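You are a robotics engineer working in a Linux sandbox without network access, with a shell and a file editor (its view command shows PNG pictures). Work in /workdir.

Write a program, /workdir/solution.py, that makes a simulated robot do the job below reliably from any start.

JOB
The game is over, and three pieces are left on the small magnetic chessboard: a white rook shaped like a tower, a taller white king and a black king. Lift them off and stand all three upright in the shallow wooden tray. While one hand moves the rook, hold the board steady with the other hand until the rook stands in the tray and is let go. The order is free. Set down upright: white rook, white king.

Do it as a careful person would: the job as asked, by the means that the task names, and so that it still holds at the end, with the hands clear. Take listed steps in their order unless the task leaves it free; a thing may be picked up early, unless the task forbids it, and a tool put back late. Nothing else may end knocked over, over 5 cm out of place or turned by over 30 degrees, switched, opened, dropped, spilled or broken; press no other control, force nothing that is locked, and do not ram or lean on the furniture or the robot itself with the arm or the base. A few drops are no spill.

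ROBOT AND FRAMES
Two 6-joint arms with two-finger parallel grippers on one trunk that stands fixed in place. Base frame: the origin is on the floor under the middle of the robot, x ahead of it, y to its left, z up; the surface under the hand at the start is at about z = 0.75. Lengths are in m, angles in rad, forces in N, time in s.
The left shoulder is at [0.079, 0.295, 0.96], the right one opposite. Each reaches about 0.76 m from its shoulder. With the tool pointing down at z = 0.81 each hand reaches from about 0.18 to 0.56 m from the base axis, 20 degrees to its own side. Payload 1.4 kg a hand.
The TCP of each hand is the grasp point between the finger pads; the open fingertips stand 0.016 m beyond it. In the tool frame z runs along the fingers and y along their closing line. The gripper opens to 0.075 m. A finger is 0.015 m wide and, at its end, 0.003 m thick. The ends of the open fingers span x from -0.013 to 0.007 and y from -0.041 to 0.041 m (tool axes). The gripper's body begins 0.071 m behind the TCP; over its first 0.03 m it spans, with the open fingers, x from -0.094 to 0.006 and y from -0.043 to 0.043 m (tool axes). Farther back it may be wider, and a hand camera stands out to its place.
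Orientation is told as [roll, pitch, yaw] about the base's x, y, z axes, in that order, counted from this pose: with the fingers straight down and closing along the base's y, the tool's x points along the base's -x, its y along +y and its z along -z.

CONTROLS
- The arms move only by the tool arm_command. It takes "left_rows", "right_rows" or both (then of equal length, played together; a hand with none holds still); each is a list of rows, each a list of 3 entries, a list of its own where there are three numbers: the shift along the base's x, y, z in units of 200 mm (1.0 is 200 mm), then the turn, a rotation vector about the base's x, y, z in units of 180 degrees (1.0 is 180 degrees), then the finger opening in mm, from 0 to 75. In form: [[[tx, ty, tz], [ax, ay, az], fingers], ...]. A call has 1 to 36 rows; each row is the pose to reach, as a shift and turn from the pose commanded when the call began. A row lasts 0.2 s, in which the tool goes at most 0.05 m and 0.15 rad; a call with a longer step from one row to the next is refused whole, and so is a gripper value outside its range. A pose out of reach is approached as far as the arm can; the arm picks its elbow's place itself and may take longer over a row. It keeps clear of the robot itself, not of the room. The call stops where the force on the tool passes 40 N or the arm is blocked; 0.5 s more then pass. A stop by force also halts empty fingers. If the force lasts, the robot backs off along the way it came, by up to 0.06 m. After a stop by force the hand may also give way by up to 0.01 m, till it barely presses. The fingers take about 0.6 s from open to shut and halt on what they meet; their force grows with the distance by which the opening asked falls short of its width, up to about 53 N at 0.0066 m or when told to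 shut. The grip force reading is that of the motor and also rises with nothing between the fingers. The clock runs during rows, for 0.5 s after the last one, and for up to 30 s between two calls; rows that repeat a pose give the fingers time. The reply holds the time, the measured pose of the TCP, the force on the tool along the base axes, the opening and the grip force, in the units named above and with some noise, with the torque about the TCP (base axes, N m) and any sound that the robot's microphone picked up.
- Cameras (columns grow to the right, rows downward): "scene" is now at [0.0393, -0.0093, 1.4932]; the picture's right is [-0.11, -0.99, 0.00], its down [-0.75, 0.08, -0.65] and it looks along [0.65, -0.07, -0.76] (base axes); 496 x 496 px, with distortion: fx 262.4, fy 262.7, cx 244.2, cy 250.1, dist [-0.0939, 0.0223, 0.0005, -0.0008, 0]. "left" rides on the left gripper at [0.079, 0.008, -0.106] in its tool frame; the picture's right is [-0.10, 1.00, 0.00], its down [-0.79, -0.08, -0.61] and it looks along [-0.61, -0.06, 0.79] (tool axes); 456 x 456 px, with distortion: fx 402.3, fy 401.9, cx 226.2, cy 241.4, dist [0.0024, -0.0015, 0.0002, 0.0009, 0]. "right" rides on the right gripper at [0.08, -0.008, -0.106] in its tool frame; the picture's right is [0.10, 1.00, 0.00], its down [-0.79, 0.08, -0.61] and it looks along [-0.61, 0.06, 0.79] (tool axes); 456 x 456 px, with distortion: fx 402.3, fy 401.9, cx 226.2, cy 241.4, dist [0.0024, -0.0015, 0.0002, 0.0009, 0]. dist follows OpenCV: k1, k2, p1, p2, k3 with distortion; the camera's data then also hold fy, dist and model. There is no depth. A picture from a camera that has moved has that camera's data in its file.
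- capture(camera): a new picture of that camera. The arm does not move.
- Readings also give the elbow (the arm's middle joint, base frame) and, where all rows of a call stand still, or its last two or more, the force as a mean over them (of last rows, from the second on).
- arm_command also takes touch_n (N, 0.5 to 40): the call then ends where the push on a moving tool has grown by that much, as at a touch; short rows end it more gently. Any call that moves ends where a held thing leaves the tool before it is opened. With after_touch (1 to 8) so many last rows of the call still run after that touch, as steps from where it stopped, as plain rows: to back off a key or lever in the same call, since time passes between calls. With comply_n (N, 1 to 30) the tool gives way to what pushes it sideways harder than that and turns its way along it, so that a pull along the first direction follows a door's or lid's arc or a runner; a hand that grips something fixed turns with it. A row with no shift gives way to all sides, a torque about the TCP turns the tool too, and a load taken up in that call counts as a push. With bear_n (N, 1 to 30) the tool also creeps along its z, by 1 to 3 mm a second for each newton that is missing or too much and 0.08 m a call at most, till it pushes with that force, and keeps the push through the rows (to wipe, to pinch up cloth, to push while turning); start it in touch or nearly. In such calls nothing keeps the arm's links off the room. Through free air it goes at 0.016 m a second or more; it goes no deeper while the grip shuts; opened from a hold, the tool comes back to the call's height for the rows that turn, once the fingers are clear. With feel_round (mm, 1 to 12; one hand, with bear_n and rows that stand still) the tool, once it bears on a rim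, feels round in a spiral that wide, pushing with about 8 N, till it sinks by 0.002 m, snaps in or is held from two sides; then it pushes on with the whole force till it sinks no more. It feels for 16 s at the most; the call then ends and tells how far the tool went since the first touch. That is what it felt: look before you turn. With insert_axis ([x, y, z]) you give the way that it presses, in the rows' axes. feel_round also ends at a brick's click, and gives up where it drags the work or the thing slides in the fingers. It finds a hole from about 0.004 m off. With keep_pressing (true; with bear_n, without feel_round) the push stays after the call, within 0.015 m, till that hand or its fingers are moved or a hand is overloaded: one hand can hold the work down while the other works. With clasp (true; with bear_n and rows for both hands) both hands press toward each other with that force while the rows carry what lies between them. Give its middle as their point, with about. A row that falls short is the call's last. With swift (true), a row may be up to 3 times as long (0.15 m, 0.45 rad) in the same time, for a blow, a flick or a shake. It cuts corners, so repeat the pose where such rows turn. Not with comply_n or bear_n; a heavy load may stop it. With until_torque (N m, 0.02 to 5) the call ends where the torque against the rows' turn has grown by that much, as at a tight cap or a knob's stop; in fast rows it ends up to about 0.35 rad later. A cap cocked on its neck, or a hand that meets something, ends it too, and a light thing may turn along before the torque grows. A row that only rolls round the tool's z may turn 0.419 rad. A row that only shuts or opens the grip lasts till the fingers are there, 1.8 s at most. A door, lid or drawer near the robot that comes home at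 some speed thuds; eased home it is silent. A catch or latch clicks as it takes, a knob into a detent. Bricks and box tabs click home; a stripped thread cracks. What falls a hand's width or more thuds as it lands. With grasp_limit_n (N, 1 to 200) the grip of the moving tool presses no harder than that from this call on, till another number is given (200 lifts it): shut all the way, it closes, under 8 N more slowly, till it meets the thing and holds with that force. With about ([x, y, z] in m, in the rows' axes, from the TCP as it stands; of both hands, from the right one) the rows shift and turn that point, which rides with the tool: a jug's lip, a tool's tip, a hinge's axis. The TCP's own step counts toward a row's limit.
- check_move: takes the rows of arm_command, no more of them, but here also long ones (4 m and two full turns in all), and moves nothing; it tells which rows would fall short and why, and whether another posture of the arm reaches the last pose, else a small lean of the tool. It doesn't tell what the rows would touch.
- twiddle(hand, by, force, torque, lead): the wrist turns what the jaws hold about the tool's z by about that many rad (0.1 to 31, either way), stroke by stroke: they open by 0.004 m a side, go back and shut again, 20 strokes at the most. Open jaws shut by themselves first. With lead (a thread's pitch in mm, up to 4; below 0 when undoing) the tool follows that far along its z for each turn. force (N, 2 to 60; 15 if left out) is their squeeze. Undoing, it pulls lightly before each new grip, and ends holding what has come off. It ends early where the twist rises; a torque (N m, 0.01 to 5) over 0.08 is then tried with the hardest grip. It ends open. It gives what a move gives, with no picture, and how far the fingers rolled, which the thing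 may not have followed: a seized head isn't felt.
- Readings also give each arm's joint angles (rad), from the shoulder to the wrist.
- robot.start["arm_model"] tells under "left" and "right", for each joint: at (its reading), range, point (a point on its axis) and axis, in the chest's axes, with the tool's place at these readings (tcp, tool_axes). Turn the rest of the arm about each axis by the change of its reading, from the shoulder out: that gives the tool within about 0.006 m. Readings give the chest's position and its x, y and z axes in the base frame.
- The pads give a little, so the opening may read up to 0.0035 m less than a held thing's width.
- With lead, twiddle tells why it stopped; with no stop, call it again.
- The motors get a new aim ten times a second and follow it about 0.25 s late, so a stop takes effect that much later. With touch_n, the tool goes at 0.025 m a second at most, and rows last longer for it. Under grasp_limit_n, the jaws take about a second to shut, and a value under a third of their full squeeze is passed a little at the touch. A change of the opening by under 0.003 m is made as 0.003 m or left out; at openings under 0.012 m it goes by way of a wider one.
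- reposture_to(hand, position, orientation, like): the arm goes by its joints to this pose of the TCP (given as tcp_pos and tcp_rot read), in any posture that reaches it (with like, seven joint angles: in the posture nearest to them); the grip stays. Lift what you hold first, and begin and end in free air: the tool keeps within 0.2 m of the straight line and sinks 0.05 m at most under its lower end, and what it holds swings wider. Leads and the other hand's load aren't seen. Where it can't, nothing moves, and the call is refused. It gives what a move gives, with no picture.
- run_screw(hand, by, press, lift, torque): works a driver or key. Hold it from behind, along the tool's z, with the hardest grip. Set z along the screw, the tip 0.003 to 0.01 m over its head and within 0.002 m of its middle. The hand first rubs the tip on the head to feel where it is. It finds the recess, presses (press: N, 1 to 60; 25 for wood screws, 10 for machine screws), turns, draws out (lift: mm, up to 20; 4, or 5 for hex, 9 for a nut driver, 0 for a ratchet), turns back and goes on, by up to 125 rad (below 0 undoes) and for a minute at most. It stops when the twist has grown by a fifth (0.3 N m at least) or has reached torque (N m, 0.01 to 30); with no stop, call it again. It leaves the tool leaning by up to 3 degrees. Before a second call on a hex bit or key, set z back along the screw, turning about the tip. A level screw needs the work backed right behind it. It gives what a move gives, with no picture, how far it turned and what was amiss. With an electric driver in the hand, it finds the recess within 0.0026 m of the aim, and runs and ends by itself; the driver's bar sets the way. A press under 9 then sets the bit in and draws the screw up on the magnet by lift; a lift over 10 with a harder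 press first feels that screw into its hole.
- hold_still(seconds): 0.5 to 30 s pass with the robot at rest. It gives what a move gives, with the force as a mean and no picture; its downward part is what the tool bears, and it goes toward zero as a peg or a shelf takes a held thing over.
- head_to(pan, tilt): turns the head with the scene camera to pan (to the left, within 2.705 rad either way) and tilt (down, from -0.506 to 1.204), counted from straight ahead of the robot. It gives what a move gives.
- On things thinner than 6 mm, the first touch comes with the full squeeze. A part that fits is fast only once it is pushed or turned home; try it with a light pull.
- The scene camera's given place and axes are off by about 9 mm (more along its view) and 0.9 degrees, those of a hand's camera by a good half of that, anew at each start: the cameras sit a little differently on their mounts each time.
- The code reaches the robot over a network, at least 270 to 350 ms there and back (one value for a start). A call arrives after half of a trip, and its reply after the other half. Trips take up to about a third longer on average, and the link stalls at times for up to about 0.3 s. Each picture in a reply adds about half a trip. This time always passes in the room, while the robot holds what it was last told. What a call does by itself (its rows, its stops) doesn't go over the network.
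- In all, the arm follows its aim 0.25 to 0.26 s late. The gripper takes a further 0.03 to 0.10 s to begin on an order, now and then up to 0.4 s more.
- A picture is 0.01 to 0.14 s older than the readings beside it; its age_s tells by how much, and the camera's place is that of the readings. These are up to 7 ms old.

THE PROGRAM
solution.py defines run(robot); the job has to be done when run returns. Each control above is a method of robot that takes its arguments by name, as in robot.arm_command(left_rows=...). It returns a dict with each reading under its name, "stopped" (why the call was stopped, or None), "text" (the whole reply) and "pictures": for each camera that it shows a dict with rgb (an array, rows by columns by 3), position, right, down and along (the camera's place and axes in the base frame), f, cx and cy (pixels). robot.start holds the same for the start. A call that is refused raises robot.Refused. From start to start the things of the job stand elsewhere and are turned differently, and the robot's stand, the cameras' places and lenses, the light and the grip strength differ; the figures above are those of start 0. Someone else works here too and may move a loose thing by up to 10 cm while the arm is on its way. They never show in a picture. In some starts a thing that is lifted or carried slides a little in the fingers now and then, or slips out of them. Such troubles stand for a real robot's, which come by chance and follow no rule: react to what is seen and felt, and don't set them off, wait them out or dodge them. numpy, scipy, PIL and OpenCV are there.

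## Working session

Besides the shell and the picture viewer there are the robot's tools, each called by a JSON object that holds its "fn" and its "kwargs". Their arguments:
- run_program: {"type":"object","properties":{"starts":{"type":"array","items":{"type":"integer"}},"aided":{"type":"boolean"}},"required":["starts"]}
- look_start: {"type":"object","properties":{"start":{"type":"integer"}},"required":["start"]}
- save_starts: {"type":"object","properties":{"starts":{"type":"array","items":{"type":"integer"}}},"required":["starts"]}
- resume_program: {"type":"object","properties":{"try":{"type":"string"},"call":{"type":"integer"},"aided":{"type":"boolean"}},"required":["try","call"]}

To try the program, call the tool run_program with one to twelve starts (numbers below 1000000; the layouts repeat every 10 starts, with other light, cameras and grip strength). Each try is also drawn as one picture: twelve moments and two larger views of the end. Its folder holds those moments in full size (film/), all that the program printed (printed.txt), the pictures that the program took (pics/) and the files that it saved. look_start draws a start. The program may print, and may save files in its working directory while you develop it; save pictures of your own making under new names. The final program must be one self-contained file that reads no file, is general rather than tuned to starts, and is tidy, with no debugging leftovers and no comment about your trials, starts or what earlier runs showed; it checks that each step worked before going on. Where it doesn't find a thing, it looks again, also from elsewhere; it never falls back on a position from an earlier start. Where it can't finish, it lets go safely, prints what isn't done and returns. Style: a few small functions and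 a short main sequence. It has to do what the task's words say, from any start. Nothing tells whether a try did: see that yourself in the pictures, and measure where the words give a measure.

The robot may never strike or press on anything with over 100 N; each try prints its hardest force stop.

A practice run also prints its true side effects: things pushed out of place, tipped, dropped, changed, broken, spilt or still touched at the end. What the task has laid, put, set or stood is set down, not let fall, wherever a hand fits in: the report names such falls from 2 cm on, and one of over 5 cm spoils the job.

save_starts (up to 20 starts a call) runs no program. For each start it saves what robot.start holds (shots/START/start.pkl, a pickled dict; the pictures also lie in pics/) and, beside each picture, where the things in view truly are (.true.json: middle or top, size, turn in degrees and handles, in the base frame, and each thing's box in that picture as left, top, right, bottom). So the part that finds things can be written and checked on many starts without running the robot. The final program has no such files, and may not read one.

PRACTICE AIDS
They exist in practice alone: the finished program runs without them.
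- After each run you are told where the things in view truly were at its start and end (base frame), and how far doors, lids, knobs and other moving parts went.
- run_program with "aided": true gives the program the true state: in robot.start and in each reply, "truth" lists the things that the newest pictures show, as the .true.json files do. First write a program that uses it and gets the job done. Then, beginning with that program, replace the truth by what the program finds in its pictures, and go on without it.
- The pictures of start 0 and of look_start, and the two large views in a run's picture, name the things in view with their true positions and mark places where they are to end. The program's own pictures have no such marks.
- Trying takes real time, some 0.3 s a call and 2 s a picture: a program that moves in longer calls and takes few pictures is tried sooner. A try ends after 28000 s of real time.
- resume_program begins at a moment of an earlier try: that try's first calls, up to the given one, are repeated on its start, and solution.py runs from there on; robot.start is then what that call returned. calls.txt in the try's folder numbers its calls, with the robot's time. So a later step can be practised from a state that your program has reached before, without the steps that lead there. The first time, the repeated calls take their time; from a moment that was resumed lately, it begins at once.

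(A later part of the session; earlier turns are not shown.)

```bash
            hand.views.append(hand.look())
        hand.overlook(board[:3, 3], dip)
        if hand.views:
            mount = locate_fingers(hand.views + [hand.look()], hand.mount, hand.read("opening"))
            if mount is None:
                continue
            hand.mount, hand.views = mount, None
        if sight := hand.sight("board"):
            hand.things["tray"] = moved(cell.things["tray"], between(board, hand.things["board"])[:3])
            hand.park()
            return *sight, piece_evidence(*sight)
    raise Trouble(f"the {hand.name} camera cannot make out the board")


def survey(cell):
    """Find the board, the tray and the pieces that are not yet in it."""
    hands = [hand for hand in cell.hands if not hand.pressing]
    for hand in hands:
        hand.park()
    look_around(cell)
    sights = [inspect_board(cell, hand) for hand in hands]
    cell.pieces = find_pieces(sights, [name for name in PROFILES if name not in cell.placed])


def is_holding_board(hand):
    if not (hand.pressing and hand.sight("board")):
        return False
    tip = apply(inv(hand.things["board"]) @ hand.pose(), TIP)
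    log('   tip on board', mm(tip), hand.read('contact_force'))  #D
    return abs(tip[2]) < 0.004 and abs(tip[:2]).max() < BOARD_HALF and hand.read("contact_force")[2] > 4


def hold_board(cell, hand):
    """Press the shut fingertips on a free spot of the board's border, on this hand's side."""
    board = hand.things["board"]
    spots = [np.array([x, y, 0]) for a in (-0.04, 0.04) for b in (-0.054, 0.054) for x, y in ((a, b), (b, a))]
    free = [spot for spot in spots if all(norm(spot - foot) > 0.035 for foot in cell.pieces.values())]
    tip = max(apply(board, free or spots), key=lambda point: hand.side * point[1] - point[0] / 2)
    poses = (tool_pose(tip, hand.bearing(tip) + 0.2 * hand.side, tilt, -0.25 * hand.side) for tilt in np.arange(0.6, 1, 0.03))
    pose = next((inv(board) @ pose for pose in poses if hand.reaches(moved(pose, LIFT * UP), 0.6)), None)
    if pose is None:
        raise Trouble("the board is out of reach")
    hand.jaws = 0
    hand.approach("board", moved(pose, LIFT * UP), 0.02)
    hand.move(hand.things["board"] @ pose, 0.005)
    hand.pressing = True
    for force in (4, 8, 8, 8):
        if hand.press(force) < 0.003 and force == 8 and is_holding_board(hand):
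            return
    raise Trouble("the board is not held")


def release_board(hand):
    hand.press(0)
    hand.pressing = False
    hand.rise(LIFT)
    hand.park()


def pick(cell, hand, name, grasp):
    foot = cell.pieces[name]
    log('PICK', name, hand.name, np.degrees(tilt_of(grasp)).round())  #D
    hand.jaws = 21
    sight = hand.approach("board", moved(grasp, LIFT * UP), 0.02)
    score, seen = best_on_board([(*sight, piece_evidence(*sight))], name, grid(foot, 0.004, 0.001))
    log('   piece', round(score, 2), mm(seen - foot))  #D
    if score < -0.25:
        raise Trouble(f"the {name} is not where it was")
    hand.settle(hand.things["board"] @ grasp, 0.006)
    hand.look()  #D
    hand.grip(0)
    if not hand.has_piece():
        raise Trouble(f"the fingers missed the {name}")
    hand.held = inv(hand.pose()) @ hand.things["board"] @ frame(foot, heading(grasp[:, 2]) * UP)
    hand.rise(LIFT)
    hand.look()  #D


def set_down(hand, pose):
    """Lower the held piece till it bears on something, let it go and draw the hand up."""
    hand.move(moved(pose, 0.012 * UP), 0.006)
    hand.move(pose, 0.003)
    hand.look()  #D
    for _ in range(5):
        if hand.press(4) < 0.002:
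            break
    hand.look()  #D
    hand.press(0)
    hand.look()  #D
    hand.held = None
    hand.grip(18)
    hand.rise(LIFT + 0.005)


def place(cell, hand, name):
    spot = next_spot(cell, hand)
    put = plan_put(cell, hand, name, spot)
    log('PLACE', name, mm(spot))  #D
    hand.approach("tray", moved(put, (LIFT + 0.004) * UP), 0, 0.012)
    if not hand.has_piece():
        raise Trouble(f"the {name} has slipped from the fingers")
    set_down(hand, hand.things["tray"] @ put)
    cell.pieces.pop(name)
    cell.placed[name] = spot
    if not stands_in_tray(cell, hand, name):
        hand.overlook(hand.things["tray"][:3, 3])
        if not stands_in_tray(cell, hand, name):
            del cell.placed[name]
            raise Trouble(f"the {name} does not stand in the tray")


def stands_in_tray(cell, hand, name):
    sight = hand.sight("tray")
    if sight is None:
        return False
    score, foot = best_outline(*sight, name, grid(cell.placed[name], 0.012, 0.0006))
    log('   stands', name, round(score, 2), mm(foot))  #D
    if score > 0.35:
        cell.placed[name] = foot
    return score > 0.35


def transfer(cell, name):
    """Take one piece from the board to the tray; for the rook, the other hand holds the board meanwhile."""
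    if name not in cell.pieces:
        raise Trouble(f"the {name} is not to be seen on the board")
    hands = [hand for hand in cell.hands if not hand.pressing]
    if name == "white rook" and len(hands) == 2:
        hands = [min(hands, key=lambda hand: -hand.side * (hand.things["board"][:3, :3] @ cell.pieces[name])[1])]
    hand, grasp = plan_grasp(cell, name, hands)
    other = next(other for other in cell.hands if other is not hand)
    if name != "white rook":
        other.park()
    elif not other.pressing:
        hold_board(cell, other)
    pick(cell, hand, name, grasp)
    place(cell, hand, name)
    if other.pressing:
        is_holding_board(other)  #D
        release_board(other)


def back_off(cell, name, keep_holding):
    """After trouble: stand a held piece back on the board, and draw the hands up."""
    for hand in cell.hands:
        if hand.held is not None and hand.has_piece():
            foot = apply(hand.things["board"], cell.pieces[name])
            pose = frame(foot, hand.bearing(foot) * UP) @ inv(hand.held)
            hand.move(moved(pose, LIFT * UP), 0.012)
            hand.sight("board")
            set_down(hand, pose)
        elif hand.pressing:
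            if not (keep_holding and is_holding_board(hand)):
                release_board(hand)
        elif hand.pose()[2, 3] < TABLE_Z + 0.1:
            hand.held = None
            hand.grip(21)
            hand.rise(LIFT)


def bring_to_tray(cell, name):
    for attempt in range(4):
        try:
            if attempt or not cell.pieces:
                survey(cell)
            return transfer(cell, name)
        except (Trouble, cell.robot.Refused) as trouble:
            print(f"{name}: {trouble}")
            log('TROUBLE', name, trouble)  #D
            back_off(cell, name, attempt < 3)


def run(robot):
    cell = Cell(robot)
    try:
        for name in PROFILES:
            bring_to_tray(cell, name)
        for hand in cell.hands:
            hand.park()
        hand.overlook(hand.things["tray"][:3, 3])  #D
        for name in cell.placed: stands_in_tray(cell, hand, name)  #D
        hand.park()  #D
    except (Trouble, robot.Refused) as trouble:
        print(f"Stopped: {trouble}")
    finally:  #D
        pickle.dump(DEBUG, open('debug.pkl', 'wb'))  #D
        pickle.dump(MOVES, open('moves.pkl', 'wb'))  #D
    missing = [name for name in PROFILES if name not in cell.placed]
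    print("Not standing in the tray: " + ", ".join(missing) if missing else "All three pieces stand in the tray.")
E
cat > dev/t30.py <<'E'
import sys,time; sys.path.insert(0,'dev')
from data import *
import v5
from v5 import *
v5.log=lambda *a,**k: print(*a,**k) if a[0] in('pieces',) else None
def getview(d):
    v=View(d['picture']); v.hidden=cv2.dilate(finger_mask(v,d['mount'],d['now'][d['camera']+'_opening']),np.ones((7,7)))>0
    return v
TRUEP={'white rook':(-.054,-.054,0),'black king':(-.008,-.054,0),'white king':(-.008,-.023,0)}
for r,D in runs('runs/012*'):
    t=truth(D[0],'wooden piece tray'); TT=frame((*t['centre'][:2],0.754),np.radians(t['yaw'])*UP)
    v=View(D[0]['picture']); T=find_tray(v); B=find_board(v)
    print(r[9:],'scene',mm(T[:2,3]-TT[:2,3]),B is not None)
    sights=[];line=[];t0=time.time()
    for k,d in enumerate(D):
        tag=d.get('tag','')
        if 'board' in d:
            v=getview(d); s=locate_board(v,d['board']@frame((0.004,0.005,0.002)))
            if s is None: line.append('NOFIT '+tag); continue
            e=norm(s[:3,3]-d['board'][:3,3])
            if e>0.0012: line.append(f'[{tag} {e*1000:.1f}]')
            if tag=='survey': sights.append((v,s,piece_evidence(v,s)))
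            if tag.startswith('hover') and tag[6:] in PROFILES and D[min(k+1,len(D)-1)].get('tag')!=tag:
                n=tag[6:]; S=[(v,s,piece_evidence(v,s))]
                line.append(f"{n[0]+n[6]} {best_on_board(S,n,grid(TRUEP[n],0.004,0.001))[0]:.2f} (absent "+' '.join(f"{best_on_board(S,n,grid(np.array(TRUEP[n])+o,0.004,0.001))[0]:.2f}" for o in ((-0.0155,0.0155,0) if n!='white rook' else (0,0.031,0),(0.031,0,0) if n!='white rook' else (0.0155,0,0)))+')')
        if tag.startswith(('clear','check')):
            v=getview(d); s=locate_tray(v,d['mount']@inv(d['pose'])@TT)
            if s is None: line.append('NOTRAY '+tag); continue
            for n in PROFILES:
                if tag.endswith(n) or tag.startswith('check'):
                    line.append(f"{tag[:2]}{best_outline(v,s,n,grid(apply(inv(TT),truth(d,n)['centre'])*[1,1,0],0.012,0.0006))[0]:.2f}")
    print('   ',' '.join(line)); t0=time.time()
    find_pieces(sights,list(PROFILES))
print(time.time()-t0)
E
python3 dev/t30.py
```

```text
start1 scene [ -8. -15.] True
    wr 0.29 (absent -0.53 0.12) NOTRAY clear white rook bk 0.46 (absent -0.16 0.08) cl1.00 wk 1.00 (absent -0.33 0.01) cl0.88 ch0.50 ch0.91 ch0.53
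pieces {'white rook': (0.9, [-54.0, -53.6]), 'black king': (0.23, [-8.0, -54.0]), 'white king': (0.9, [-7.2, -22.8])} [2.03, 1.89]
start10 scene [ -4. -12.] True
    wr 1.05 (absent -0.56 0.17) cl0.68 bk 0.37 (absent -0.16 -0.38) cl1.00 wk 1.10 (absent -0.42 -0.67) cl0.82 ch0.52 ch1.00 ch0.53
pieces {'white rook': (1.0, [-54.4, -53.6]), 'black king': (0.22, [-8.0, -54.0]), 'white king': (0.9, [-7.2, -22.8])} [2.11, 2.04]
start11 scene [6. 7.] True
    wr 0.74 (absent -0.57 0.44) cl0.78 bk 0.47 (absent -0.26 0.20) cl1.00 wk 0.85 (absent -0.46 0.03) cl0.83 ch0.53 ch0.95 ch0.62
pieces {'white rook': (0.86, [-54.0, -53.6]), 'black king': (0.25, [-8.0, -54.0]), 'white king': (0.97, [-7.6, -23.2])} [2.08, 2.08]
start13 scene [ 5. -2.] True
    wr 0.31 (absent -0.56 -0.05) cl0.83 bk 0.28 (absent -0.16 -0.38) NOTRAY clear black king wk 0.96 (absent -0.01 -0.58) cl0.85 NOTRAY check tray
pieces {'white rook': (0.76, [-54.0, -53.6]), 'black king': (0.28, [-8.0, -54.4]), 'white king': (0.77, [-7.2, -23.2])} [1.81, 1.67]
start2 scene [-2. 13.] True
    wr 1.06 (absent -0.52 0.64) NOTRAY clear white rook bk 0.26 (absent -0.48 -0.58) cl1.00 wk 1.11 (absent -0.15 -0.73) cl0.78 ch0.56 ch0.99 ch0.83
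pieces {'white king': (1.09, [-7.2, -23.2]), 'black king': (0.26, [-8.0, -54.4]), 'white rook': (0.64, [-54.0, -53.6])} [1.88, 2.0]
start5 scene [ 7. -2.] True
    wr 1.05 (absent -0.56 0.21) cl0.95 bk 0.12 (absent -0.25 -0.23) cl0.98 wk 1.12 (absent -0.74 -0.67) NOTRAY clear white king ch0.95 ch1.00 ch0.85
pieces {'white king': (1.09, [-7.6, -23.2]), 'black king': (0.27, [-7.6, -54.4]), 'white rook': (0.45, [-54.4, -54.0])} [1.69, 1.81]
start6 scene [-3. -2.] True
    wr 1.04 (absent -0.57 0.15) NOTRAY clear white rook bk 0.39 (absent -0.15 -0.43) cl1.00 wk 1.08 (absent -0.45 -0.67) cl0.83 ch0.71 ch1.00 ch0.64
pieces {'white rook': (1.01, [-54.4, -54.0]), 'black king': (0.27, [-8.0, -54.4]), 'white king': (0.99, [-7.6, -23.2])} [2.27, 2.15]
start7 scene [  2. -10.] True
    wr 1.03 (absent -0.57 0.12) cl0.49 bk 0.29 (absent -0.14 -0.33) cl1.00 wk 1.10 (absent -0.32 -0.44) cl0.63 ch0.57 ch0.96 ch0.79
pieces {'white king': (1.0, [-7.2, -23.2]), 'black king': (0.21, [-8.0, -54.4]), 'white rook': (0.93, [-54.0, -53.6])} [2.14, 2.14]
start8 scene [ -5. -24.] True
    [held 31.1] wr 0.98 (absent -0.56 0.05) cl0.58 [held end 31.1] bk -0.00 (absent -0.24 -0.16) cl1.00 [hover white king 21.9] [hover white king 21.9] wk 1.10 (absent -0.39 -0.77)
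pieces {'white rook': (0.96, [-54.4, -53.6]), 'black king': (0.14, [-8.0, -54.4]), 'white king': (1.0, [-7.6, -23.2])} [2.1, 2.01]
start9 scene [ 2. -6.] True
    wr 0.98 (absent -0.54 0.35) cl0.83 [held end 31.2] bk 0.24 (absent -0.40 -0.49) cl0.92 wk 0.77 (absent -0.68 -0.71) NOTRAY clear white king ch0.49 ch0.97 ch0.56
pieces {'white rook': (0.96, [-54.4, -53.2]), 'black king': (0.28, [-8.0, -54.4]), 'white king': (0.99, [-7.2, -23.2])} [2.23, 2.14]
0.5363469123840332
```

```bash
cd /workdir && ls && ls dev runs | head -100 && cat dev/v5.py
```

```text
dev
pics
runs
shots
solution.py
start0
dev:
common.py
data.py
fric.py
kin.py
mont.py
pnp.pkl
t1.py
t10.py
t11.py
t12.py
t13.py
t14.py
t15.py
t16.py
t17.py
t18.py
t19.py
t2.py
t20.py
t21.py
t22.py
t23.py
t24.py
t25.py
t26.py
t27.py
t28.py
t29.py
t3.py
t30.py
t4.py
t5.py
t6.py
t7.py
t8.py
t9.py
tray.py
trayfits.pkl
trayfits0.pkl
v1.py
v2.py
v3.py
v4.py
v5.py
vis.py

runs:
002_start1
003_start0
004_start1
004_start6
005_start0
006_start0
007_start1
007_start3
008_start3
009_start3
010_start1
010_start3
010_start4
011_start1
012_start1
012_start10
012_start11
012_start13
012_start2
012_start5
012_start6
012_start7
012_start8
012_start9
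013_start13
"""Lift the three chess pieces off the magnetic board and stand them upright in the wooden tray.

The scene camera finds board and tray roughly. The hand cameras measure them closely, which also tells
each hand its true height and tilt. Poses are 4 x 4 matrices; lengths are in m, angles in rad.
"""
import cv2
import numpy as np
from numpy.linalg import inv, norm
from scipy.ndimage import map_coordinates
from scipy.optimize import least_squares
from scipy.spatial.transform import Rotation
import pickle, builtins, traceback  #D
DEBUG, MOVES, TRUE = [], [], {}  #D
def log(*a, **k):  #D
    with open('log.txt', 'a') as f: builtins.print(*a, **k, file=f)  #D
mm = lambda v: (np.asarray(v) * 1000).round(1)  #D

# The things of the job. A piece's profile lists its radius against height.
TABLE_Z = 0.75
SURFACE = {"board": 0.011, "tray": 0.004}
SQUARE, BOARD_HALF = 0.0155, 0.067
TRAY_HALF, TRAY_CORNER, TRAY_RIM = np.array([0.0545, 0.032]), 0.009, 0.0085
ROOK = [(0, 5.9), (2, 5.9), (3, 5), (4, 4.6), (5, 3.6), (8, 3), (12.5, 2.5), (13.5, 3.4), (18, 3.7)]
KING = [(0, 6.1), (2, 6.1), (3, 5), (4, 4.7), (5, 3.6), (8, 2.7), (13.5, 2), (14.5, 3.2), (15.2, 2.1), (19, 2.6),
        (19.8, 1), (23.5, 1)]
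PROFILES = {name: np.array(shape) / 1000 for name, shape in
            (("white rook", ROOK), ("black king", KING), ("white king", KING))}

# The robot. FINGER lists cross sections (z, back x, inner y, outer y); PLAY is the angle that joint friction swallows.
TIP = np.array([0.006, 0, 0.016])
FINGER = [(0.016, -0.005, 0.0005, 0.003), (0.004, -0.015, 0.0008, 0.005), (-0.011, -0.024, 0.001, 0.0072),
          (-0.053, -0.05, 0.003, 0.024), (-0.07, -0.06, 0.003, 0.024)]
PLAY = np.array([3.5, 15.5, 9, 9.5, 4.5, 5.5]) / 1000
STIFFNESS = np.array([80, 80, 80, 40, 10, 10])

LIFT = 0.03
SPACING = 0.028
UP = np.array([0, 0, 1.0])


class Trouble(Exception):
    """A step did not work."""


# ---------------------------------------------------------------- geometry

def frame(shift=(0, 0, 0), turn=(0, 0, 0)):
    T = np.eye(4)
    T[:3, :3] = cv2.Rodrigues(np.array(turn, float))[0]
    T[:3, 3] = shift
    return T


def apply(T, points):
    return np.asarray(points) @ T[:3, :3].T + T[:3, 3]


def between(A, B):
    """The shift and the turn that lead from pose A to pose B."""
    return np.r_[B[:3, 3] - A[:3, 3], Rotation.from_matrix(B[:3, :3] @ A[:3, :3].T).as_rotvec()]


def moved(T, shift, turn=(0, 0, 0)):
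    out = frame(turn=turn) @ T
    out[:3, 3] = T[:3, 3] + shift
    return out


def tool_pose(point, yaw, tilt, lean=0.0, at=TIP):
    """The tool's pose with its spot `at` on point and its fingers tilted from straight down toward yaw."""
    T = frame(turn=yaw * UP) @ frame(turn=(lean, 0, 0)) @ frame(turn=(0, np.pi - tilt, 0))
    T[:3, 3] = point - T[:3, :3] @ at
    return T


def heading(vector):
    return np.arctan2(vector[1], vector[0])


def toward(yaw):
    return np.array([np.cos(yaw), np.sin(yaw), 0])


def unit(vectors):
    return vectors / norm(vectors, axis=-1, keepdims=True)


def grid(centre, half, step):
    d = np.arange(-half, half + step / 2, step)
    return np.asarray(centre) + np.stack(np.meshgrid(d, d, 0, indexing="ij"), -1).reshape(-1, 3)


def ramp(x, low, high):
    return np.clip((x - low) / (high - low), 0, 1)


# ---------------------------------------------------------------- pictures

class View:
    """An undistorted picture. A pose handed to its methods leads from a thing's frame to the camera's."""

    def __init__(self, picture):
        f = picture["f"]
        self.K = np.array([[f, 0, picture["cx"]], [0, picture.get("fy", f), picture["cy"]], [0, 0, 1]])
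        distortion = np.array(picture.get("dist", np.zeros(5)))
        self.rgb = cv2.undistort(np.ascontiguousarray(picture["rgb"]), self.K, distortion).astype(np.float32)
        self.grey = self.rgb.mean(2)
        axes = np.column_stack([picture["right"], picture["down"], picture["along"]])
        self.pose = frame(picture["position"], Rotation.from_matrix(axes).as_rotvec())
        self.hidden = np.zeros(self.grey.shape, bool)

    def pixels(self, pose, points):
        h = apply(pose, points) @ self.K.T
        return h[..., :2] / np.maximum(h[..., 2:], 1e-3)

    def sample(self, image, pose, points):
        """The image's values at these points; nan outside the picture and behind the fingers."""
        if image.ndim == 3:
            return np.stack([self.sample(image[..., c], pose, points) for c in range(3)], -1)
        uv = self.pixels(pose, points)
        return map_coordinates(np.where(self.hidden, np.nan, image), [uv[..., 1], uv[..., 0]], order=1, cval=np.nan)

    def on_plane(self, pose):
        """Where each pixel's ray meets the xy plane of this pose."""
        v, u = np.indices(self.grey.shape)
        h = np.dstack([u, v, np.ones_like(u)]) @ inv(self.K @ pose[:3, [0, 1, 3]]).T
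        return h[..., :2] / np.maximum(h[..., 2:], 1e-6)


def fit_edges(view, pose, image, points, across, along, free, slack):
    """Refine the free axes of a pose till the image rises across each model edge.

    Returns the pose, which edges were met within slack pixels, and which are in view.
    """
    t, s = np.linspace(-1, 1, 21), np.linspace(-1, 1, 5)
    patches = points[:, None, None] + t[:, None, None] * across[:, None, None] + s[:, None] * along[:, None, None]
    steps = np.diag([1e-3] * 3 + [1e-2] * 3)[free]
    for scale in (2, 1.2, 0.6, 0.4, 0.4):
        slope = np.diff(view.sample(image, pose, patches).mean(2))
        rise = slope.sum(1)
        clean = (rise > 20) & (abs(slope).sum(1) < 1.35 * rise)
        if clean.sum() < 20:
            return pose, np.zeros_like(clean), np.isfinite(rise)
        weight = slope[clean].clip(0) ** 2
        offset = weight @ (t[1:] + t[:-1]) / 2 / weight.sum(1)
        seen = view.pixels(pose, points[clean] + offset[:, None] * across[clean])

        def misfit(x):
            trial = pose @ frame(*np.split(x @ steps, 2))
            at = view.pixels(trial, points[clean])
            line, miss = unit(view.pixels(trial, points[clean] + along[clean]) - at), seen - at
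            return line[:, 0] * miss[:, 1] - line[:, 1] * miss[:, 0]

        fit = least_squares(misfit, np.zeros(len(free)), loss="cauchy", f_scale=scale * slack)
        pose = pose @ frame(*np.split(fit.x @ steps, 2))
    clean[clean] = abs(fit.fun) < slack
    return pose, clean, np.isfinite(rise)


def match_from_above(view, height, feature, pattern, least):
    """The pose, in the base frame, where a pattern best matches a feature of the table seen from above."""
    x, y = np.mgrid[0.18:0.92:0.002, -0.5:0.5:0.002]
    points = np.dstack([x, y, np.full_like(x, TABLE_Z + height)])
    uv = view.pixels(inv(view.pose), points).astype(np.float32)
    image = np.float32(feature(cv2.remap(view.rgb, uv, None, cv2.INTER_CUBIC).clip(0, 255)))
    window, best = grid((0, 0, 0), 0.09, 0.002).reshape(91, 91, 3), None
    for yaw in np.radians(np.arange(-90, 90, 2)):
        x, y, _ = np.moveaxis(apply(frame(turn=-yaw * UP), window), 2, 0)
        score = cv2.filter2D(image, -1, np.float32(pattern(x, y)))
        k = np.unravel_index(score.argmax(), score.shape)
        if score[k] > least:
            least, best = score[k], frame(points[k], yaw * UP)
    log('scene', height, round(float(least), 2), None if best is None else (mm(best[:2, 3]), np.degrees(heading(best[:, 0])).round()))  #D
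    return best


# ---------------------------------------------------------------- seeing the fingers

def finger_corners(opening):
    return np.array([[[(x, side * (opening / 2 + y), z) for x in (TIP[0], back) for y in (inner, outer)]
                      for z, back, inner, outer in FINGER] for side in (-1, 1)])


def finger_mask(view, tool, opening):
    mask = np.zeros(view.grey.shape, np.uint8)
    for finger in np.round(16 * view.pixels(tool, finger_corners(opening))).astype(np.int32):
        for section in zip(finger, finger[1:]):
            cv2.fillConvexPoly(mask, cv2.convexHull(np.vstack(section)), 255, cv2.LINE_AA, 4)
    return mask


def locate_fingers(views, tool, opening):
    """The tool's true pose before its camera, from the tips: they alone stay dark in all of the views."""
    view, red = views[0], np.max([v.rgb[..., 0] for v in views], axis=0)
    tips = np.array([TIP + (0, side * (opening / 2 + 0.0017), 0) for side in (-1, 1)])
    for reach in (65, 6):
        shape = cv2.GaussianBlur(255 - finger_mask(view, tool, opening).astype(np.float32), (0, 0), 0.8)
        seen, worst = view.pixels(tool, tips), 1
        for k, (u, v) in enumerate(np.round(seen).astype(int)):
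            u0, v0 = max(u - 16 - reach, 0), v - 10 - reach
            match = cv2.matchTemplate(red[v0:v + 19 + reach, u0:u + 17 + reach], shape[v - 10:v + 19, u - 16:u + 17],
                                      cv2.TM_CCOEFF_NORMED)
            _, best, _, peak = cv2.minMaxLoc(cv2.resize(match, None, fx=5, fy=5, interpolation=cv2.INTER_CUBIC))
            seen[k] += (np.array(peak) - 2) / 5 + (u0 - u + 16, v0 - v + 10)
            worst = min(worst, best)
        fit = least_squares(lambda x: (view.pixels(tool, tips + x) - seen).ravel(), np.zeros(3), x_scale=1e-3)
        tool = tool @ frame(fit.x)
    log('tips', round(worst, 3), fit.fun.round(1))  #D
    return tool if worst > 0.85 and abs(fit.fun).max() < 4 else None


# ---------------------------------------------------------------- seeing the board

def squares(count):
    """The centres of count x count squares, and their colours (1 light, -1 dark)."""
    rank, file = np.indices((count, count))
    return np.dstack([rank - (count - 1) / 2, file - (count - 1) / 2, 0 * rank]) * SQUARE, 1 - 2 * ((rank + file) % 2)


def find_board(view):
    def contrast(rgb):
        return np.tanh((rgb[..., 2] - cv2.GaussianBlur(rgb[..., 2], (0, 0), 6)) / 15)

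    def checker(x, y):
        wave = np.sin(np.pi * x / SQUARE) * np.sin(np.pi * y / SQUARE) * (np.maximum(abs(x), abs(y)) < 4 * SQUARE)
        return wave / abs(wave).sum()

    return match_from_above(view, SURFACE["board"], contrast, checker, 0.45)


def align_board(view, board):
    """Swing a rough pose about the camera till its squares fall on light and dark ones."""
    centres, light = squares(8)
    image = cv2.GaussianBlur(view.grey, (0, 0), 1.0)
    shifts = np.mgrid[-75:76:3, -75:76:3].reshape(2, -1).T
    options = []
    for yaw in np.radians([-8, -4, 0, 4, 8]):
        for pitch in np.radians([-4, 0, 4]):
            trial = moved(board @ frame(turn=yaw * UP), 0, (pitch, 0, 0))
            uv = np.round(view.pixels(trial, centres)).astype(int) + shifts[:, None, None]
            g = image[uv[..., 1].clip(0, len(image) - 1), uv[..., 0].clip(0, len(image.T) - 1)] * light
            score = sum(np.tanh(pair / 50).sum((1, 2)) for pair in (g[:, 1:] + g[:, :-1], g[:, :, 1:] + g[:, :, :-1]))
            options.append((score.max(), trial, shifts[score.argmax()]))
    _, board, shift = max(options, key=lambda option: option[0])
    ray = inv(view.K) @ np.r_[view.pixels(board, (0, 0, 0)) + shift, 1]
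    return frame(turn=Rotation.align_vectors([ray], [board[:3, 3]])[0].as_rotvec()) @ board


def recount_squares(view, board):
    """Shift a pose by whole squares till the chequered area ends where the board's does."""
    centres, light = squares(14)
    colour = view.sample(np.log(view.rgb + 15), board, centres[:, :, None] + grid((0, 0, 0), SQUARE / 4, SQUARE / 4))
    pale, dark = (np.nanmedian(colour[3:11, 3:11][light[3:11, 3:11] == sign], axis=(0, 1)) for sign in (1, -1))
    off = colour - np.where(light[..., None, None] > 0, pale, dark)
    alike = (abs(off.mean(3)) < 0.4 * (pale - dark).mean()) & (abs(off[..., 0] - off[..., 2]) < 0.25)
    votes = np.where(np.isfinite(off[..., 0]), alike - 0.6, 0).mean(2)
    _, i, j = max((votes[i:i + 8, j:j + 8].sum(), i, j) for i in range(7) for j in range(i % 2, 7, 2))
    if (i, j) != (3, 3): log('[recount]', i - 3, j - 3, end='')  #D
    return board @ frame(((i - 3) * SQUARE, (j - 3) * SQUARE, 0))


def locate_board(view, guess):
    centres, light = squares(8)
    middles = np.r_[(centres[1:] + centres[:-1]).reshape(-1, 3), (centres[:, 1:] + centres[:, :-1]).reshape(-1, 3)] / 2
    axes = np.repeat([(SQUARE, 0, 0), (0, SQUARE, 0)], 56, axis=0)
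    edges = middles, 0.4 * axes * np.r_[light[1:].ravel(), light[:, 1:].ravel()][:, None], axes[::-1] / 4
    for rough in (False, True):
        board = align_board(view, guess) if rough else guess
        for _ in range(3):
            fitted, met, in_view = fit_edges(view, board, view.grey, *edges, range(6), 0.8)
            log(f'[fit {met.sum()}/{in_view.sum()}]', end='')  #D
            if met.sum() < 25:
                break
            board = recount_squares(view, fitted)
            if np.allclose(board, fitted) and met.sum() > in_view.sum() / 2:
                return board
    return None


# ---------------------------------------------------------------- seeing the tray

def find_tray(view):
    def wood(rgb):
        red, green, blue = np.moveaxis(cv2.GaussianBlur(rgb, (0, 0), 0.7), 2, 0)
        hue = (green - blue) / np.maximum(red - blue, 10)
        yellower = hue - np.median(hue[red - blue > np.percentile(red - blue, 70)])
        darker = cv2.medianBlur(red.astype(np.uint8), 91) - red
        return ramp(yellower, -0.01, 0.08) * ramp(darker, 0, 15) * (red > 1.02 * green) * (red > 1.1 * blue)

    def block(x, y):
        out = np.maximum(abs(x) - TRAY_HALF[0], abs(y) - TRAY_HALF[1])
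        inside, around = out < 0, (out > 0.003) & (out < 0.015)
        return inside / inside.sum() - around / around.sum()

    return match_from_above(view, SURFACE["tray"], wood, block, 0.5)


def tray_outline(tray):
    """The tray's silhouette as edges, 24 a side: its foot on the sides that face the camera, elsewhere its rim."""
    ring = np.array([toward(yaw)[:2] for yaw in np.linspace(-np.pi / 4, 7 * np.pi / 4, 96, endpoint=False)])
    ring *= TRAY_HALF / abs(ring).max(1, keepdims=True)
    core = ring.clip(TRAY_CORNER - TRAY_HALF, TRAY_HALF - TRAY_CORNER)
    out = unit(ring - core)
    near = ((inv(tray)[:2, 3] - ring) * out).sum(1) > 0
    return (np.c_[core + TRAY_CORNER * out, np.where(near, -0.001, TRAY_RIM)],
            0.003 * np.c_[out, np.where(near, -1, 1)], 0.001 * np.cross(UP, np.c_[out, 0 * near]))
< truncated lines 387-644 >
...es() + self.lead] * 3, 1, grasp_limit_n=15)
        log(f"  {self.name} grip", opening, self.read('opening'), self.read('finger_force'), mm(between(before, self.pose())[:3]))  #D

    def has_piece(self):
        return self.jaws == 0 and self.read("opening") > 0.002

    def look(self):
        view = self.cell.view(self.name)
        view.hidden = cv2.dilate(finger_mask(view, self.mount, self.read("opening")), np.ones((7, 7))) > 0
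        DEBUG[-1].update(mount=self.mount, pose=self.pose(), tag=traceback.extract_stack()[-3].name + '/' + traceback.extract_stack()[-4].name, things=dict(self.things))  #D
        return view

    def sight(self, thing):
        """Measure the board or tray, and by it the hand's height and tilt. Returns (view, its pose there) or None."""
        view = self.look()
        read = view.pose @ self.read_mount
        tool = read @ self.fix
        seen = {"board": locate_board, "tray": locate_tray}[thing](view, self.mount @ inv(tool) @ self.things[thing])
        if seen is None:
            log('   no sight of', thing)  #D
            return None
        in_hand = inv(self.mount) @ seen
        level = moved(tool, 0, Rotation.align_vectors([UP], [(tool @ in_hand)[:3, 2]])[0].as_rotvec())
        level[2, 3] += TABLE_Z + SURFACE[thing] - (level @ in_hand)[2, 3]
        log('   sight', self.name, thing, 'dz', mm(between(tool, level)[2]), np.degrees(between(tool, level)[3:5]).round(1), 'moved', mm(between(self.things[thing], level @ in_hand)[:2]), np.degrees(between(self.things[thing], level @ in_hand)[5]).round(1), 'crept', mm(norm(read[:3, 3] - self.read_pose()[:3, 3])))  #D
        if norm(between(tool, level) / [1, 1, 0.04, 0.2, 0.2, 1]) > 1:
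            return None
        self.fix, self.things[thing] = inv(read) @ level, level @ in_hand
        DEBUG[-1].update(seen=seen, thing=thing, pose=self.pose())  #D
        return view, seen

    def overlook(self, point, dip=0.73):
        """Bring the camera to where it looks down on point from as near as the arm allows."""
        yaw = self.bearing(point)
        for distance in np.arange(0.21, 0.5, 0.03):
            for angle in (dip, dip - 0.1, dip - 0.2):
                eye = point + distance * (np.sin(angle) * UP - np.cos(angle) * toward(yaw))
                pose = tool_pose(eye, yaw, 1.2 - angle, at=inv(self.mount)[:3, 3])
                if self.reaches(pose, 0.7):
                    return self.move(pose)
        raise Trouble(f"the {self.name} camera cannot get a view")

    def approach(self, thing, pose, above, pace=0.025):
        """Go to a pose in a thing's frame by way of a look from farther back. Returns the last sight of the thing."""
        back = above * UP - 0.03 * toward(heading(pose[:, 2]))
        self.move(self.things[thing] @ moved(pose, back), pace)
        sight = self.sight(thing)
        if sight is None:
            raise Trouble(f"the {thing} is not where it was")
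        for _ in range(4):
            self.move(self.things[thing] @ pose, 0.008)
            sight = self.sight(thing) or sight
            if self.off(self.things[thing] @ pose) < 0.005:
                break
        return sight


# ---------------------------------------------------------------- planning

def clearance(hand, pose, feet):
    """The least gap between the open fingers or the camera at this pose and pieces that stand at feet."""
    corners = finger_corners(0.021)
    camera = apply(inv(hand.mount), grid((0, 0, 0), 0.02, 0.01))
    points = apply(pose, np.r_[np.linspace(corners[:, :-1], corners[:, 1:], 5).reshape(-1, 3), camera])
    gaps = [norm(points - foot - UP * (points - foot)[:, 2:].clip(0, 0.021), axis=1).min() - 0.005 for foot in feet]
    return min(gaps, default=1)


def other_pieces(cell, hand, name):
    return [apply(hand.things[thing], foot) for thing, feet in (("board", cell.pieces), ("tray", cell.placed))
            for other, foot in feet.items() if other != name]


def roomiest(cell, hand, name, poses):
    """The first of these poses that keeps clear of the other pieces, else the one that comes nearest to it."""
    best, room = None, -np.inf
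    for pose in poses:
        gap = clearance(hand, pose, other_pieces(cell, hand, name))
        log('   gap', mm(gap))  #D
        if gap > room:
            best, room = pose, gap
        if room > 0.006:
            break
    return best


def grasps(hand, name, foot):
    """Poses that pinch a piece's stem, each as steep as the arm can reach with its elbow well bent."""
    for yaw in hand.bearing(foot) + np.array([0, -0.3, 0.3, -0.6, 0.6]):
        for tilt in np.radians(np.arange(30, 62)):
            tip = foot + 0.43 * PROFILES[name][-1, 0] * UP + (0.009 * np.sin(tilt) - 0.006) * toward(yaw)
            pose = tool_pose(tip, yaw, tilt)
            if hand.reaches(moved(pose, LIFT * UP), np.interp(tilt, (0.78, 1.0), (0.9, 0.5))):
                yield pose
                break


def tilt_of(pose):
    return np.arccos(-pose[2, 2])


def plan_grasp(cell, name, hands):
    """The hand that takes the piece best, and its grasp in the board's frame."""
    plans = []
    for hand in hands:
        pose = roomiest(cell, hand, name, grasps(hand, name, apply(hand.things["board"], cell.pieces[name])))
        if pose is not None:
            plans.append((tilt_of(pose) + 0.03 * hand.side, hand, inv(hand.things["board"]) @ pose))
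    if not plans:
        raise Trouble(f"the {name} is out of reach")
    return min(plans, key=lambda plan: plan[0])[1:]


def plan_put(cell, hand, name, spot):
    """The pose, in the tray's frame, that stands the held piece on spot with the camera clear of the table."""
    foot = apply(hand.things["tray"], spot)
    lean = frame(turn=(0, max(tilt_of(inv(hand.held)) - 0.91, 0), 0))
    poses = [frame(foot, (hand.bearing(foot) + turn) * UP) @ lean @ inv(hand.held) for turn in (0, -0.3, 0.3, -0.6, 0.6)]
    pose = roomiest(cell, hand, name, (pose for pose in poses if hand.reaches(moved(pose, LIFT * UP), 0.5)))
    if pose is None:
        raise Trouble("the tray is out of reach")
    return inv(hand.things["tray"]) @ pose


def next_spot(cell, hand):
    """The pieces go in a row along the tray, beginning at the end that is farther from the hand."""
    tray = hand.things["tray"]
    first = next(iter(cell.placed.values()), inv(tray)[:3, :3] @ (tray[:3, 3] - hand.points[0]))
    spots = [np.array([k * np.sign(first[0]) * SPACING, 0, 0]) for k in (1, 0, -1)]
    return max(spots, key=lambda spot: min([0.017] + [norm(spot - foot) for foot in cell.placed.values()]))


# ---------------------------------------------------------------- the steps of the job

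def look_around(cell):
    """Find board and tray with the scene camera."""
    found = {}
    for pan, tilt in ((0, 0.98), (0.35, 0.9), (-0.35, 0.9), (0, 0.75)):
        cell.act("head_to", pan=pan, tilt=tilt)
        view = cell.view("scene")
        for thing, find in (("board", find_board), ("tray", find_tray)):
            if thing not in found and (pose := find(view)) is not None:
                turned_round = pose[:, 0] @ cell.things.get(thing, pose)[:, 0] < 0
                found[thing] = cell.things[thing] = pose @ frame(turn=np.pi * turned_round * UP)
        if len(found) == 2:
            break
    if len(cell.things) < 2:
        raise Trouble("the board and the tray are not both in sight")


def inspect_board(cell, hand):
    """Look the board over with a hand's camera; the first time, also locate that hand's fingers."""
    board = hand.things["board"] = cell.things["board"]
    for dip in (0.73, 0.95, 0.55):
        if hand.views:
            hand.views.append(hand.look())
        hand.overlook(board[:3, 3], dip)
        if hand.views:
            mount = locate_fingers(hand.views + [hand.look()], hand.mount, hand.read("opening"))
            if mount is None:
                continue
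            hand.mount, hand.views = mount, None
        if sight := hand.sight("board"):
            hand.things["tray"] = moved(cell.things["tray"], between(board, hand.things["board"])[:3])
            hand.park()
            return *sight, piece_evidence(*sight)
    raise Trouble(f"the {hand.name} camera cannot make out the board")


def survey(cell):
    """Find the board, the tray and the pieces that are not yet in it."""
    hands = [hand for hand in cell.hands if not hand.pressing]
    for hand in hands:
        hand.park()
    look_around(cell)
    sights = [inspect_board(cell, hand) for hand in hands]
    cell.pieces = find_pieces(sights, [name for name in PROFILES if name not in cell.placed])


def is_holding_board(hand):
    if not (hand.pressing and hand.sight("board")):
        return False
    tip = apply(inv(hand.things["board"]) @ hand.pose(), TIP)
    log('   tip on board', mm(tip), hand.read('contact_force'))  #D
    return abs(tip[2]) < 0.004 and abs(tip[:2]).max() < BOARD_HALF and hand.read("contact_force")[2] > 4


def hold_board(cell, hand):
    """Press the shut fingertips on a free spot of the board's border, on this hand's side."""
    board = hand.things["board"]
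    spots = [np.array([x, y, 0]) for a in (-0.04, 0.04) for b in (-0.054, 0.054) for x, y in ((a, b), (b, a))]
    free = [spot for spot in spots if all(norm(spot - foot) > 0.035 for foot in cell.pieces.values())]
    tip = max(apply(board, free or spots), key=lambda point: hand.side * point[1] - point[0] / 2)
    poses = (tool_pose(tip, hand.bearing(tip) + 0.2 * hand.side, tilt, -0.25 * hand.side) for tilt in np.arange(0.6, 1, 0.03))
    pose = next((inv(board) @ pose for pose in poses if hand.reaches(moved(pose, LIFT * UP), 0.6)), None)
    if pose is None:
        raise Trouble("the board is out of reach")
    hand.jaws = 0
    hand.approach("board", moved(pose, LIFT * UP), 0.02)
    hand.move(hand.things["board"] @ pose, 0.005)
    hand.pressing = True
    for force in (4, 8, 8, 8):
        if hand.press(force) < 0.003 and force == 8 and is_holding_board(hand):
            return
    raise Trouble("the board is not held")


def release_board(hand):
    hand.press(0)
    hand.pressing = False
    hand.rise(LIFT)
    hand.park()


def pick(cell, hand, name, grasp):
    foot = cell.pieces[name]
    log('PICK', name, hand.name, np.degrees(tilt_of(grasp)).round())  #D
    hand.jaws = 21
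    sight = hand.approach("board", moved(grasp, LIFT * UP), 0.02)
    score, seen = best_on_board([(*sight, piece_evidence(*sight))], name, grid(foot, 0.004, 0.001))
    log('   piece', round(score, 2), mm(seen - foot))  #D
    if score < -0.25:
        raise Trouble(f"the {name} is not where it was")
    hand.settle(hand.things["board"] @ grasp, 0.006)
    hand.look()  #D
    hand.grip(0)
    if not hand.has_piece():
        raise Trouble(f"the fingers missed the {name}")
    hand.held = inv(hand.pose()) @ hand.things["board"] @ frame(foot, heading(grasp[:, 2]) * UP)
    hand.rise(LIFT)
    hand.look()  #D


def set_down(hand, pose):
    """Lower the held piece till it bears on something, let it go and draw the hand up."""
    hand.move(moved(pose, 0.012 * UP), 0.006)
    hand.move(pose, 0.003)
    hand.look()  #D
    for _ in range(5):
        if hand.press(4) < 0.002:
            break
    hand.look()  #D
    hand.press(0)
    hand.look()  #D
    hand.held = None
    hand.grip(18)
    hand.rise(LIFT + 0.005)


def place(cell, hand, name):
    spot = next_spot(cell, hand)
    put = plan_put(cell, hand, name, spot)
    log('PLACE', name, mm(spot))  #D
    hand.approach("tray", moved(put, (LIFT + 0.004) * UP), 0, 0.012)
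    if not hand.has_piece():
        raise Trouble(f"the {name} has slipped from the fingers")
    set_down(hand, hand.things["tray"] @ put)
    cell.pieces.pop(name)
    cell.placed[name] = spot
    if not stands_in_tray(cell, hand, name):
        hand.overlook(hand.things["tray"][:3, 3])
        if not stands_in_tray(cell, hand, name):
            del cell.placed[name]
            raise Trouble(f"the {name} does not stand in the tray")


def stands_in_tray(cell, hand, name):
    sight = hand.sight("tray")
    if sight is None:
        return False
    score, foot = best_outline(*sight, name, grid(cell.placed[name], 0.012, 0.0006))
    log('   stands', name, round(score, 2), mm(foot))  #D
    if score > 0.35:
        cell.placed[name] = foot
    return score > 0.35


def transfer(cell, name):
    """Take one piece from the board to the tray; for the rook, the other hand holds the board meanwhile."""
    if name not in cell.pieces:
        raise Trouble(f"the {name} is not to be seen on the board")
    hands = [hand for hand in cell.hands if not hand.pressing]
    if name == "white rook" and len(hands) == 2:
        hands = [min(hands, key=lambda hand: -hand.side * (hand.things["board"][:3, :3] @ cell.pieces[name])[1])]
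    hand, grasp = plan_grasp(cell, name, hands)
    other = next(other for other in cell.hands if other is not hand)
    if name != "white rook":
        other.park()
    elif not other.pressing:
        hold_board(cell, other)
    pick(cell, hand, name, grasp)
    place(cell, hand, name)
    if other.pressing:
        is_holding_board(other)  #D
        release_board(other)


def back_off(cell, name, keep_holding):
    """After trouble: stand a held piece back on the board, and draw the hands up."""
    for hand in cell.hands:
        if hand.held is not None and hand.has_piece():
            foot = apply(hand.things["board"], cell.pieces[name])
            pose = frame(foot, hand.bearing(foot) * UP) @ inv(hand.held)
            hand.move(moved(pose, LIFT * UP), 0.012)
            hand.sight("board")
            set_down(hand, pose)
        elif hand.pressing:
            if not (keep_holding and is_holding_board(hand)):
                release_board(hand)
        elif hand.pose()[2, 3] < TABLE_Z + 0.1:
            hand.held = None
            hand.grip(21)
            hand.rise(LIFT)


def bring_to_tray(cell, name):
    for attempt in range(4):
        try:
            if attempt or not cell.pieces:
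                survey(cell)
            return transfer(cell, name)
        except (Trouble, cell.robot.Refused) as trouble:
            print(f"{name}: {trouble}")
            log('TROUBLE', name, trouble)  #D
            back_off(cell, name, attempt < 3)


def run(robot):
    cell = Cell(robot)
    try:
        for name in PROFILES:
            bring_to_tray(cell, name)
        for hand in cell.hands:
            hand.park()
        hand.overlook(hand.things["tray"][:3, 3])  #D
        for name in cell.placed: stands_in_tray(cell, hand, name)  #D
        hand.park()  #D
    except (Trouble, robot.Refused) as trouble:
        print(f"Stopped: {trouble}")
    finally:  #D
        pickle.dump(DEBUG, open('debug.pkl', 'wb'))  #D
        pickle.dump(MOVES, open('moves.pkl', 'wb'))  #D
    missing = [name for name in PROFILES if name not in cell.placed]
    print("Not standing in the tray: " + ", ".join(missing) if missing else "All three pieces stand in the tray.")
```

```bash
cd /workdir && cat dev/data.py dev/t30.py
```

```text
import pickle, glob, numpy as np, cv2
def runs(pat='runs/01[02]_*'):
    for r in sorted(glob.glob(pat)):
        yield r, pickle.load(open(r+'/debug.pkl','rb'))
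def sheet(ims,out='pics/m.png',cols=4,size=400,labels=None,rot=False):
    o=[]
    for k,im in enumerate(ims):
        im=np.clip(im,0,255).astype(np.uint8)
        if im.ndim==2: im=np.dstack([im]*3)
        if rot: im=im[::-1,::-1]
        im=cv2.resize(np.ascontiguousarray(im[...,::-1]),(size,int(size*im.shape[0]/im.shape[1])),interpolation=cv2.INTER_CUBIC)
        if labels: cv2.putText(im,str(labels[k]),(4,14),0,.45,(0,255,255),1)
        o.append(im)
    while len(o)%cols: o.append(np.zeros_like(o[0]))
    cv2.imwrite(out,np.vstack([np.hstack(o[i:i+cols]) for i in range(0,len(o),cols)]))
def truth(d,name):
    for t in d.get('truth') or []:
        if t['name']==name: return t
import sys,time; sys.path.insert(0,'dev')
from data import *
import v5
from v5 import *
v5.log=lambda *a,**k: print(*a,**k) if a[0] in('pieces',) else None
def getview(d):
    v=View(d['picture']); v.hidden=cv2.dilate(finger_mask(v,d['mount'],d['now'][d['camera']+'_opening']),np.ones((7,7)))>0
    return v
TRUEP={'white rook':(-.054,-.054,0),'black king':(-.008,-.054,0),'white king':(-.008,-.023,0)}
for r,D in runs('runs/012*'):
    t=truth(D[0],'wooden piece tray'); TT=frame((*t['centre'][:2],0.754),np.radians(t['yaw'])*UP)
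    v=View(D[0]['picture']); T=find_tray(v); B=find_board(v)
    print(r[9:],'scene',mm(T[:2,3]-TT[:2,3]),B is not None)
    sights=[];line=[];t0=time.time()
    for k,d in enumerate(D):
        tag=d.get('tag','')
        if 'board' in d:
            v=getview(d); s=locate_board(v,d['board']@frame((0.004,0.005,0.002)))
            if s is None: line.append('NOFIT '+tag); continue
            e=norm(s[:3,3]-d['board'][:3,3])
            if e>0.0012: line.append(f'[{tag} {e*1000:.1f}]')
            if tag=='survey': sights.append((v,s,piece_evidence(v,s)))
            if tag.startswith('hover') and tag[6:] in PROFILES and D[min(k+1,len(D)-1)].get('tag')!=tag:
                n=tag[6:]; S=[(v,s,piece_evidence(v,s))]
                line.append(f"{n[0]+n[6]} {best_on_board(S,n,grid(TRUEP[n],0.004,0.001))[0]:.2f} (absent "+' '.join(f"{best_on_board(S,n,grid(np.array(TRUEP[n])+o,0.004,0.001))[0]:.2f}" for o in ((-0.0155,0.0155,0) if n!='white rook' else (0,0.031,0),(0.031,0,0) if n!='white rook' else (0.0155,0,0)))+')')
        if tag.startswith(('clear','check')):
            v=getview(d); s=locate_tray(v,d['mount']@inv(d['pose'])@TT)
            if s is None: line.append('NOTRAY '+tag); continue
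            for n in PROFILES:
                if tag.endswith(n) or tag.startswith('check'):
                    line.append(f"{tag[:2]}{best_outline(v,s,n,grid(apply(inv(TT),truth(d,n)['centre'])*[1,1,0],0.012,0.0006))[0]:.2f}")
    print('   ',' '.join(line)); t0=time.time()
    find_pieces(sights,list(PROFILES))
print(time.time()-t0)
```

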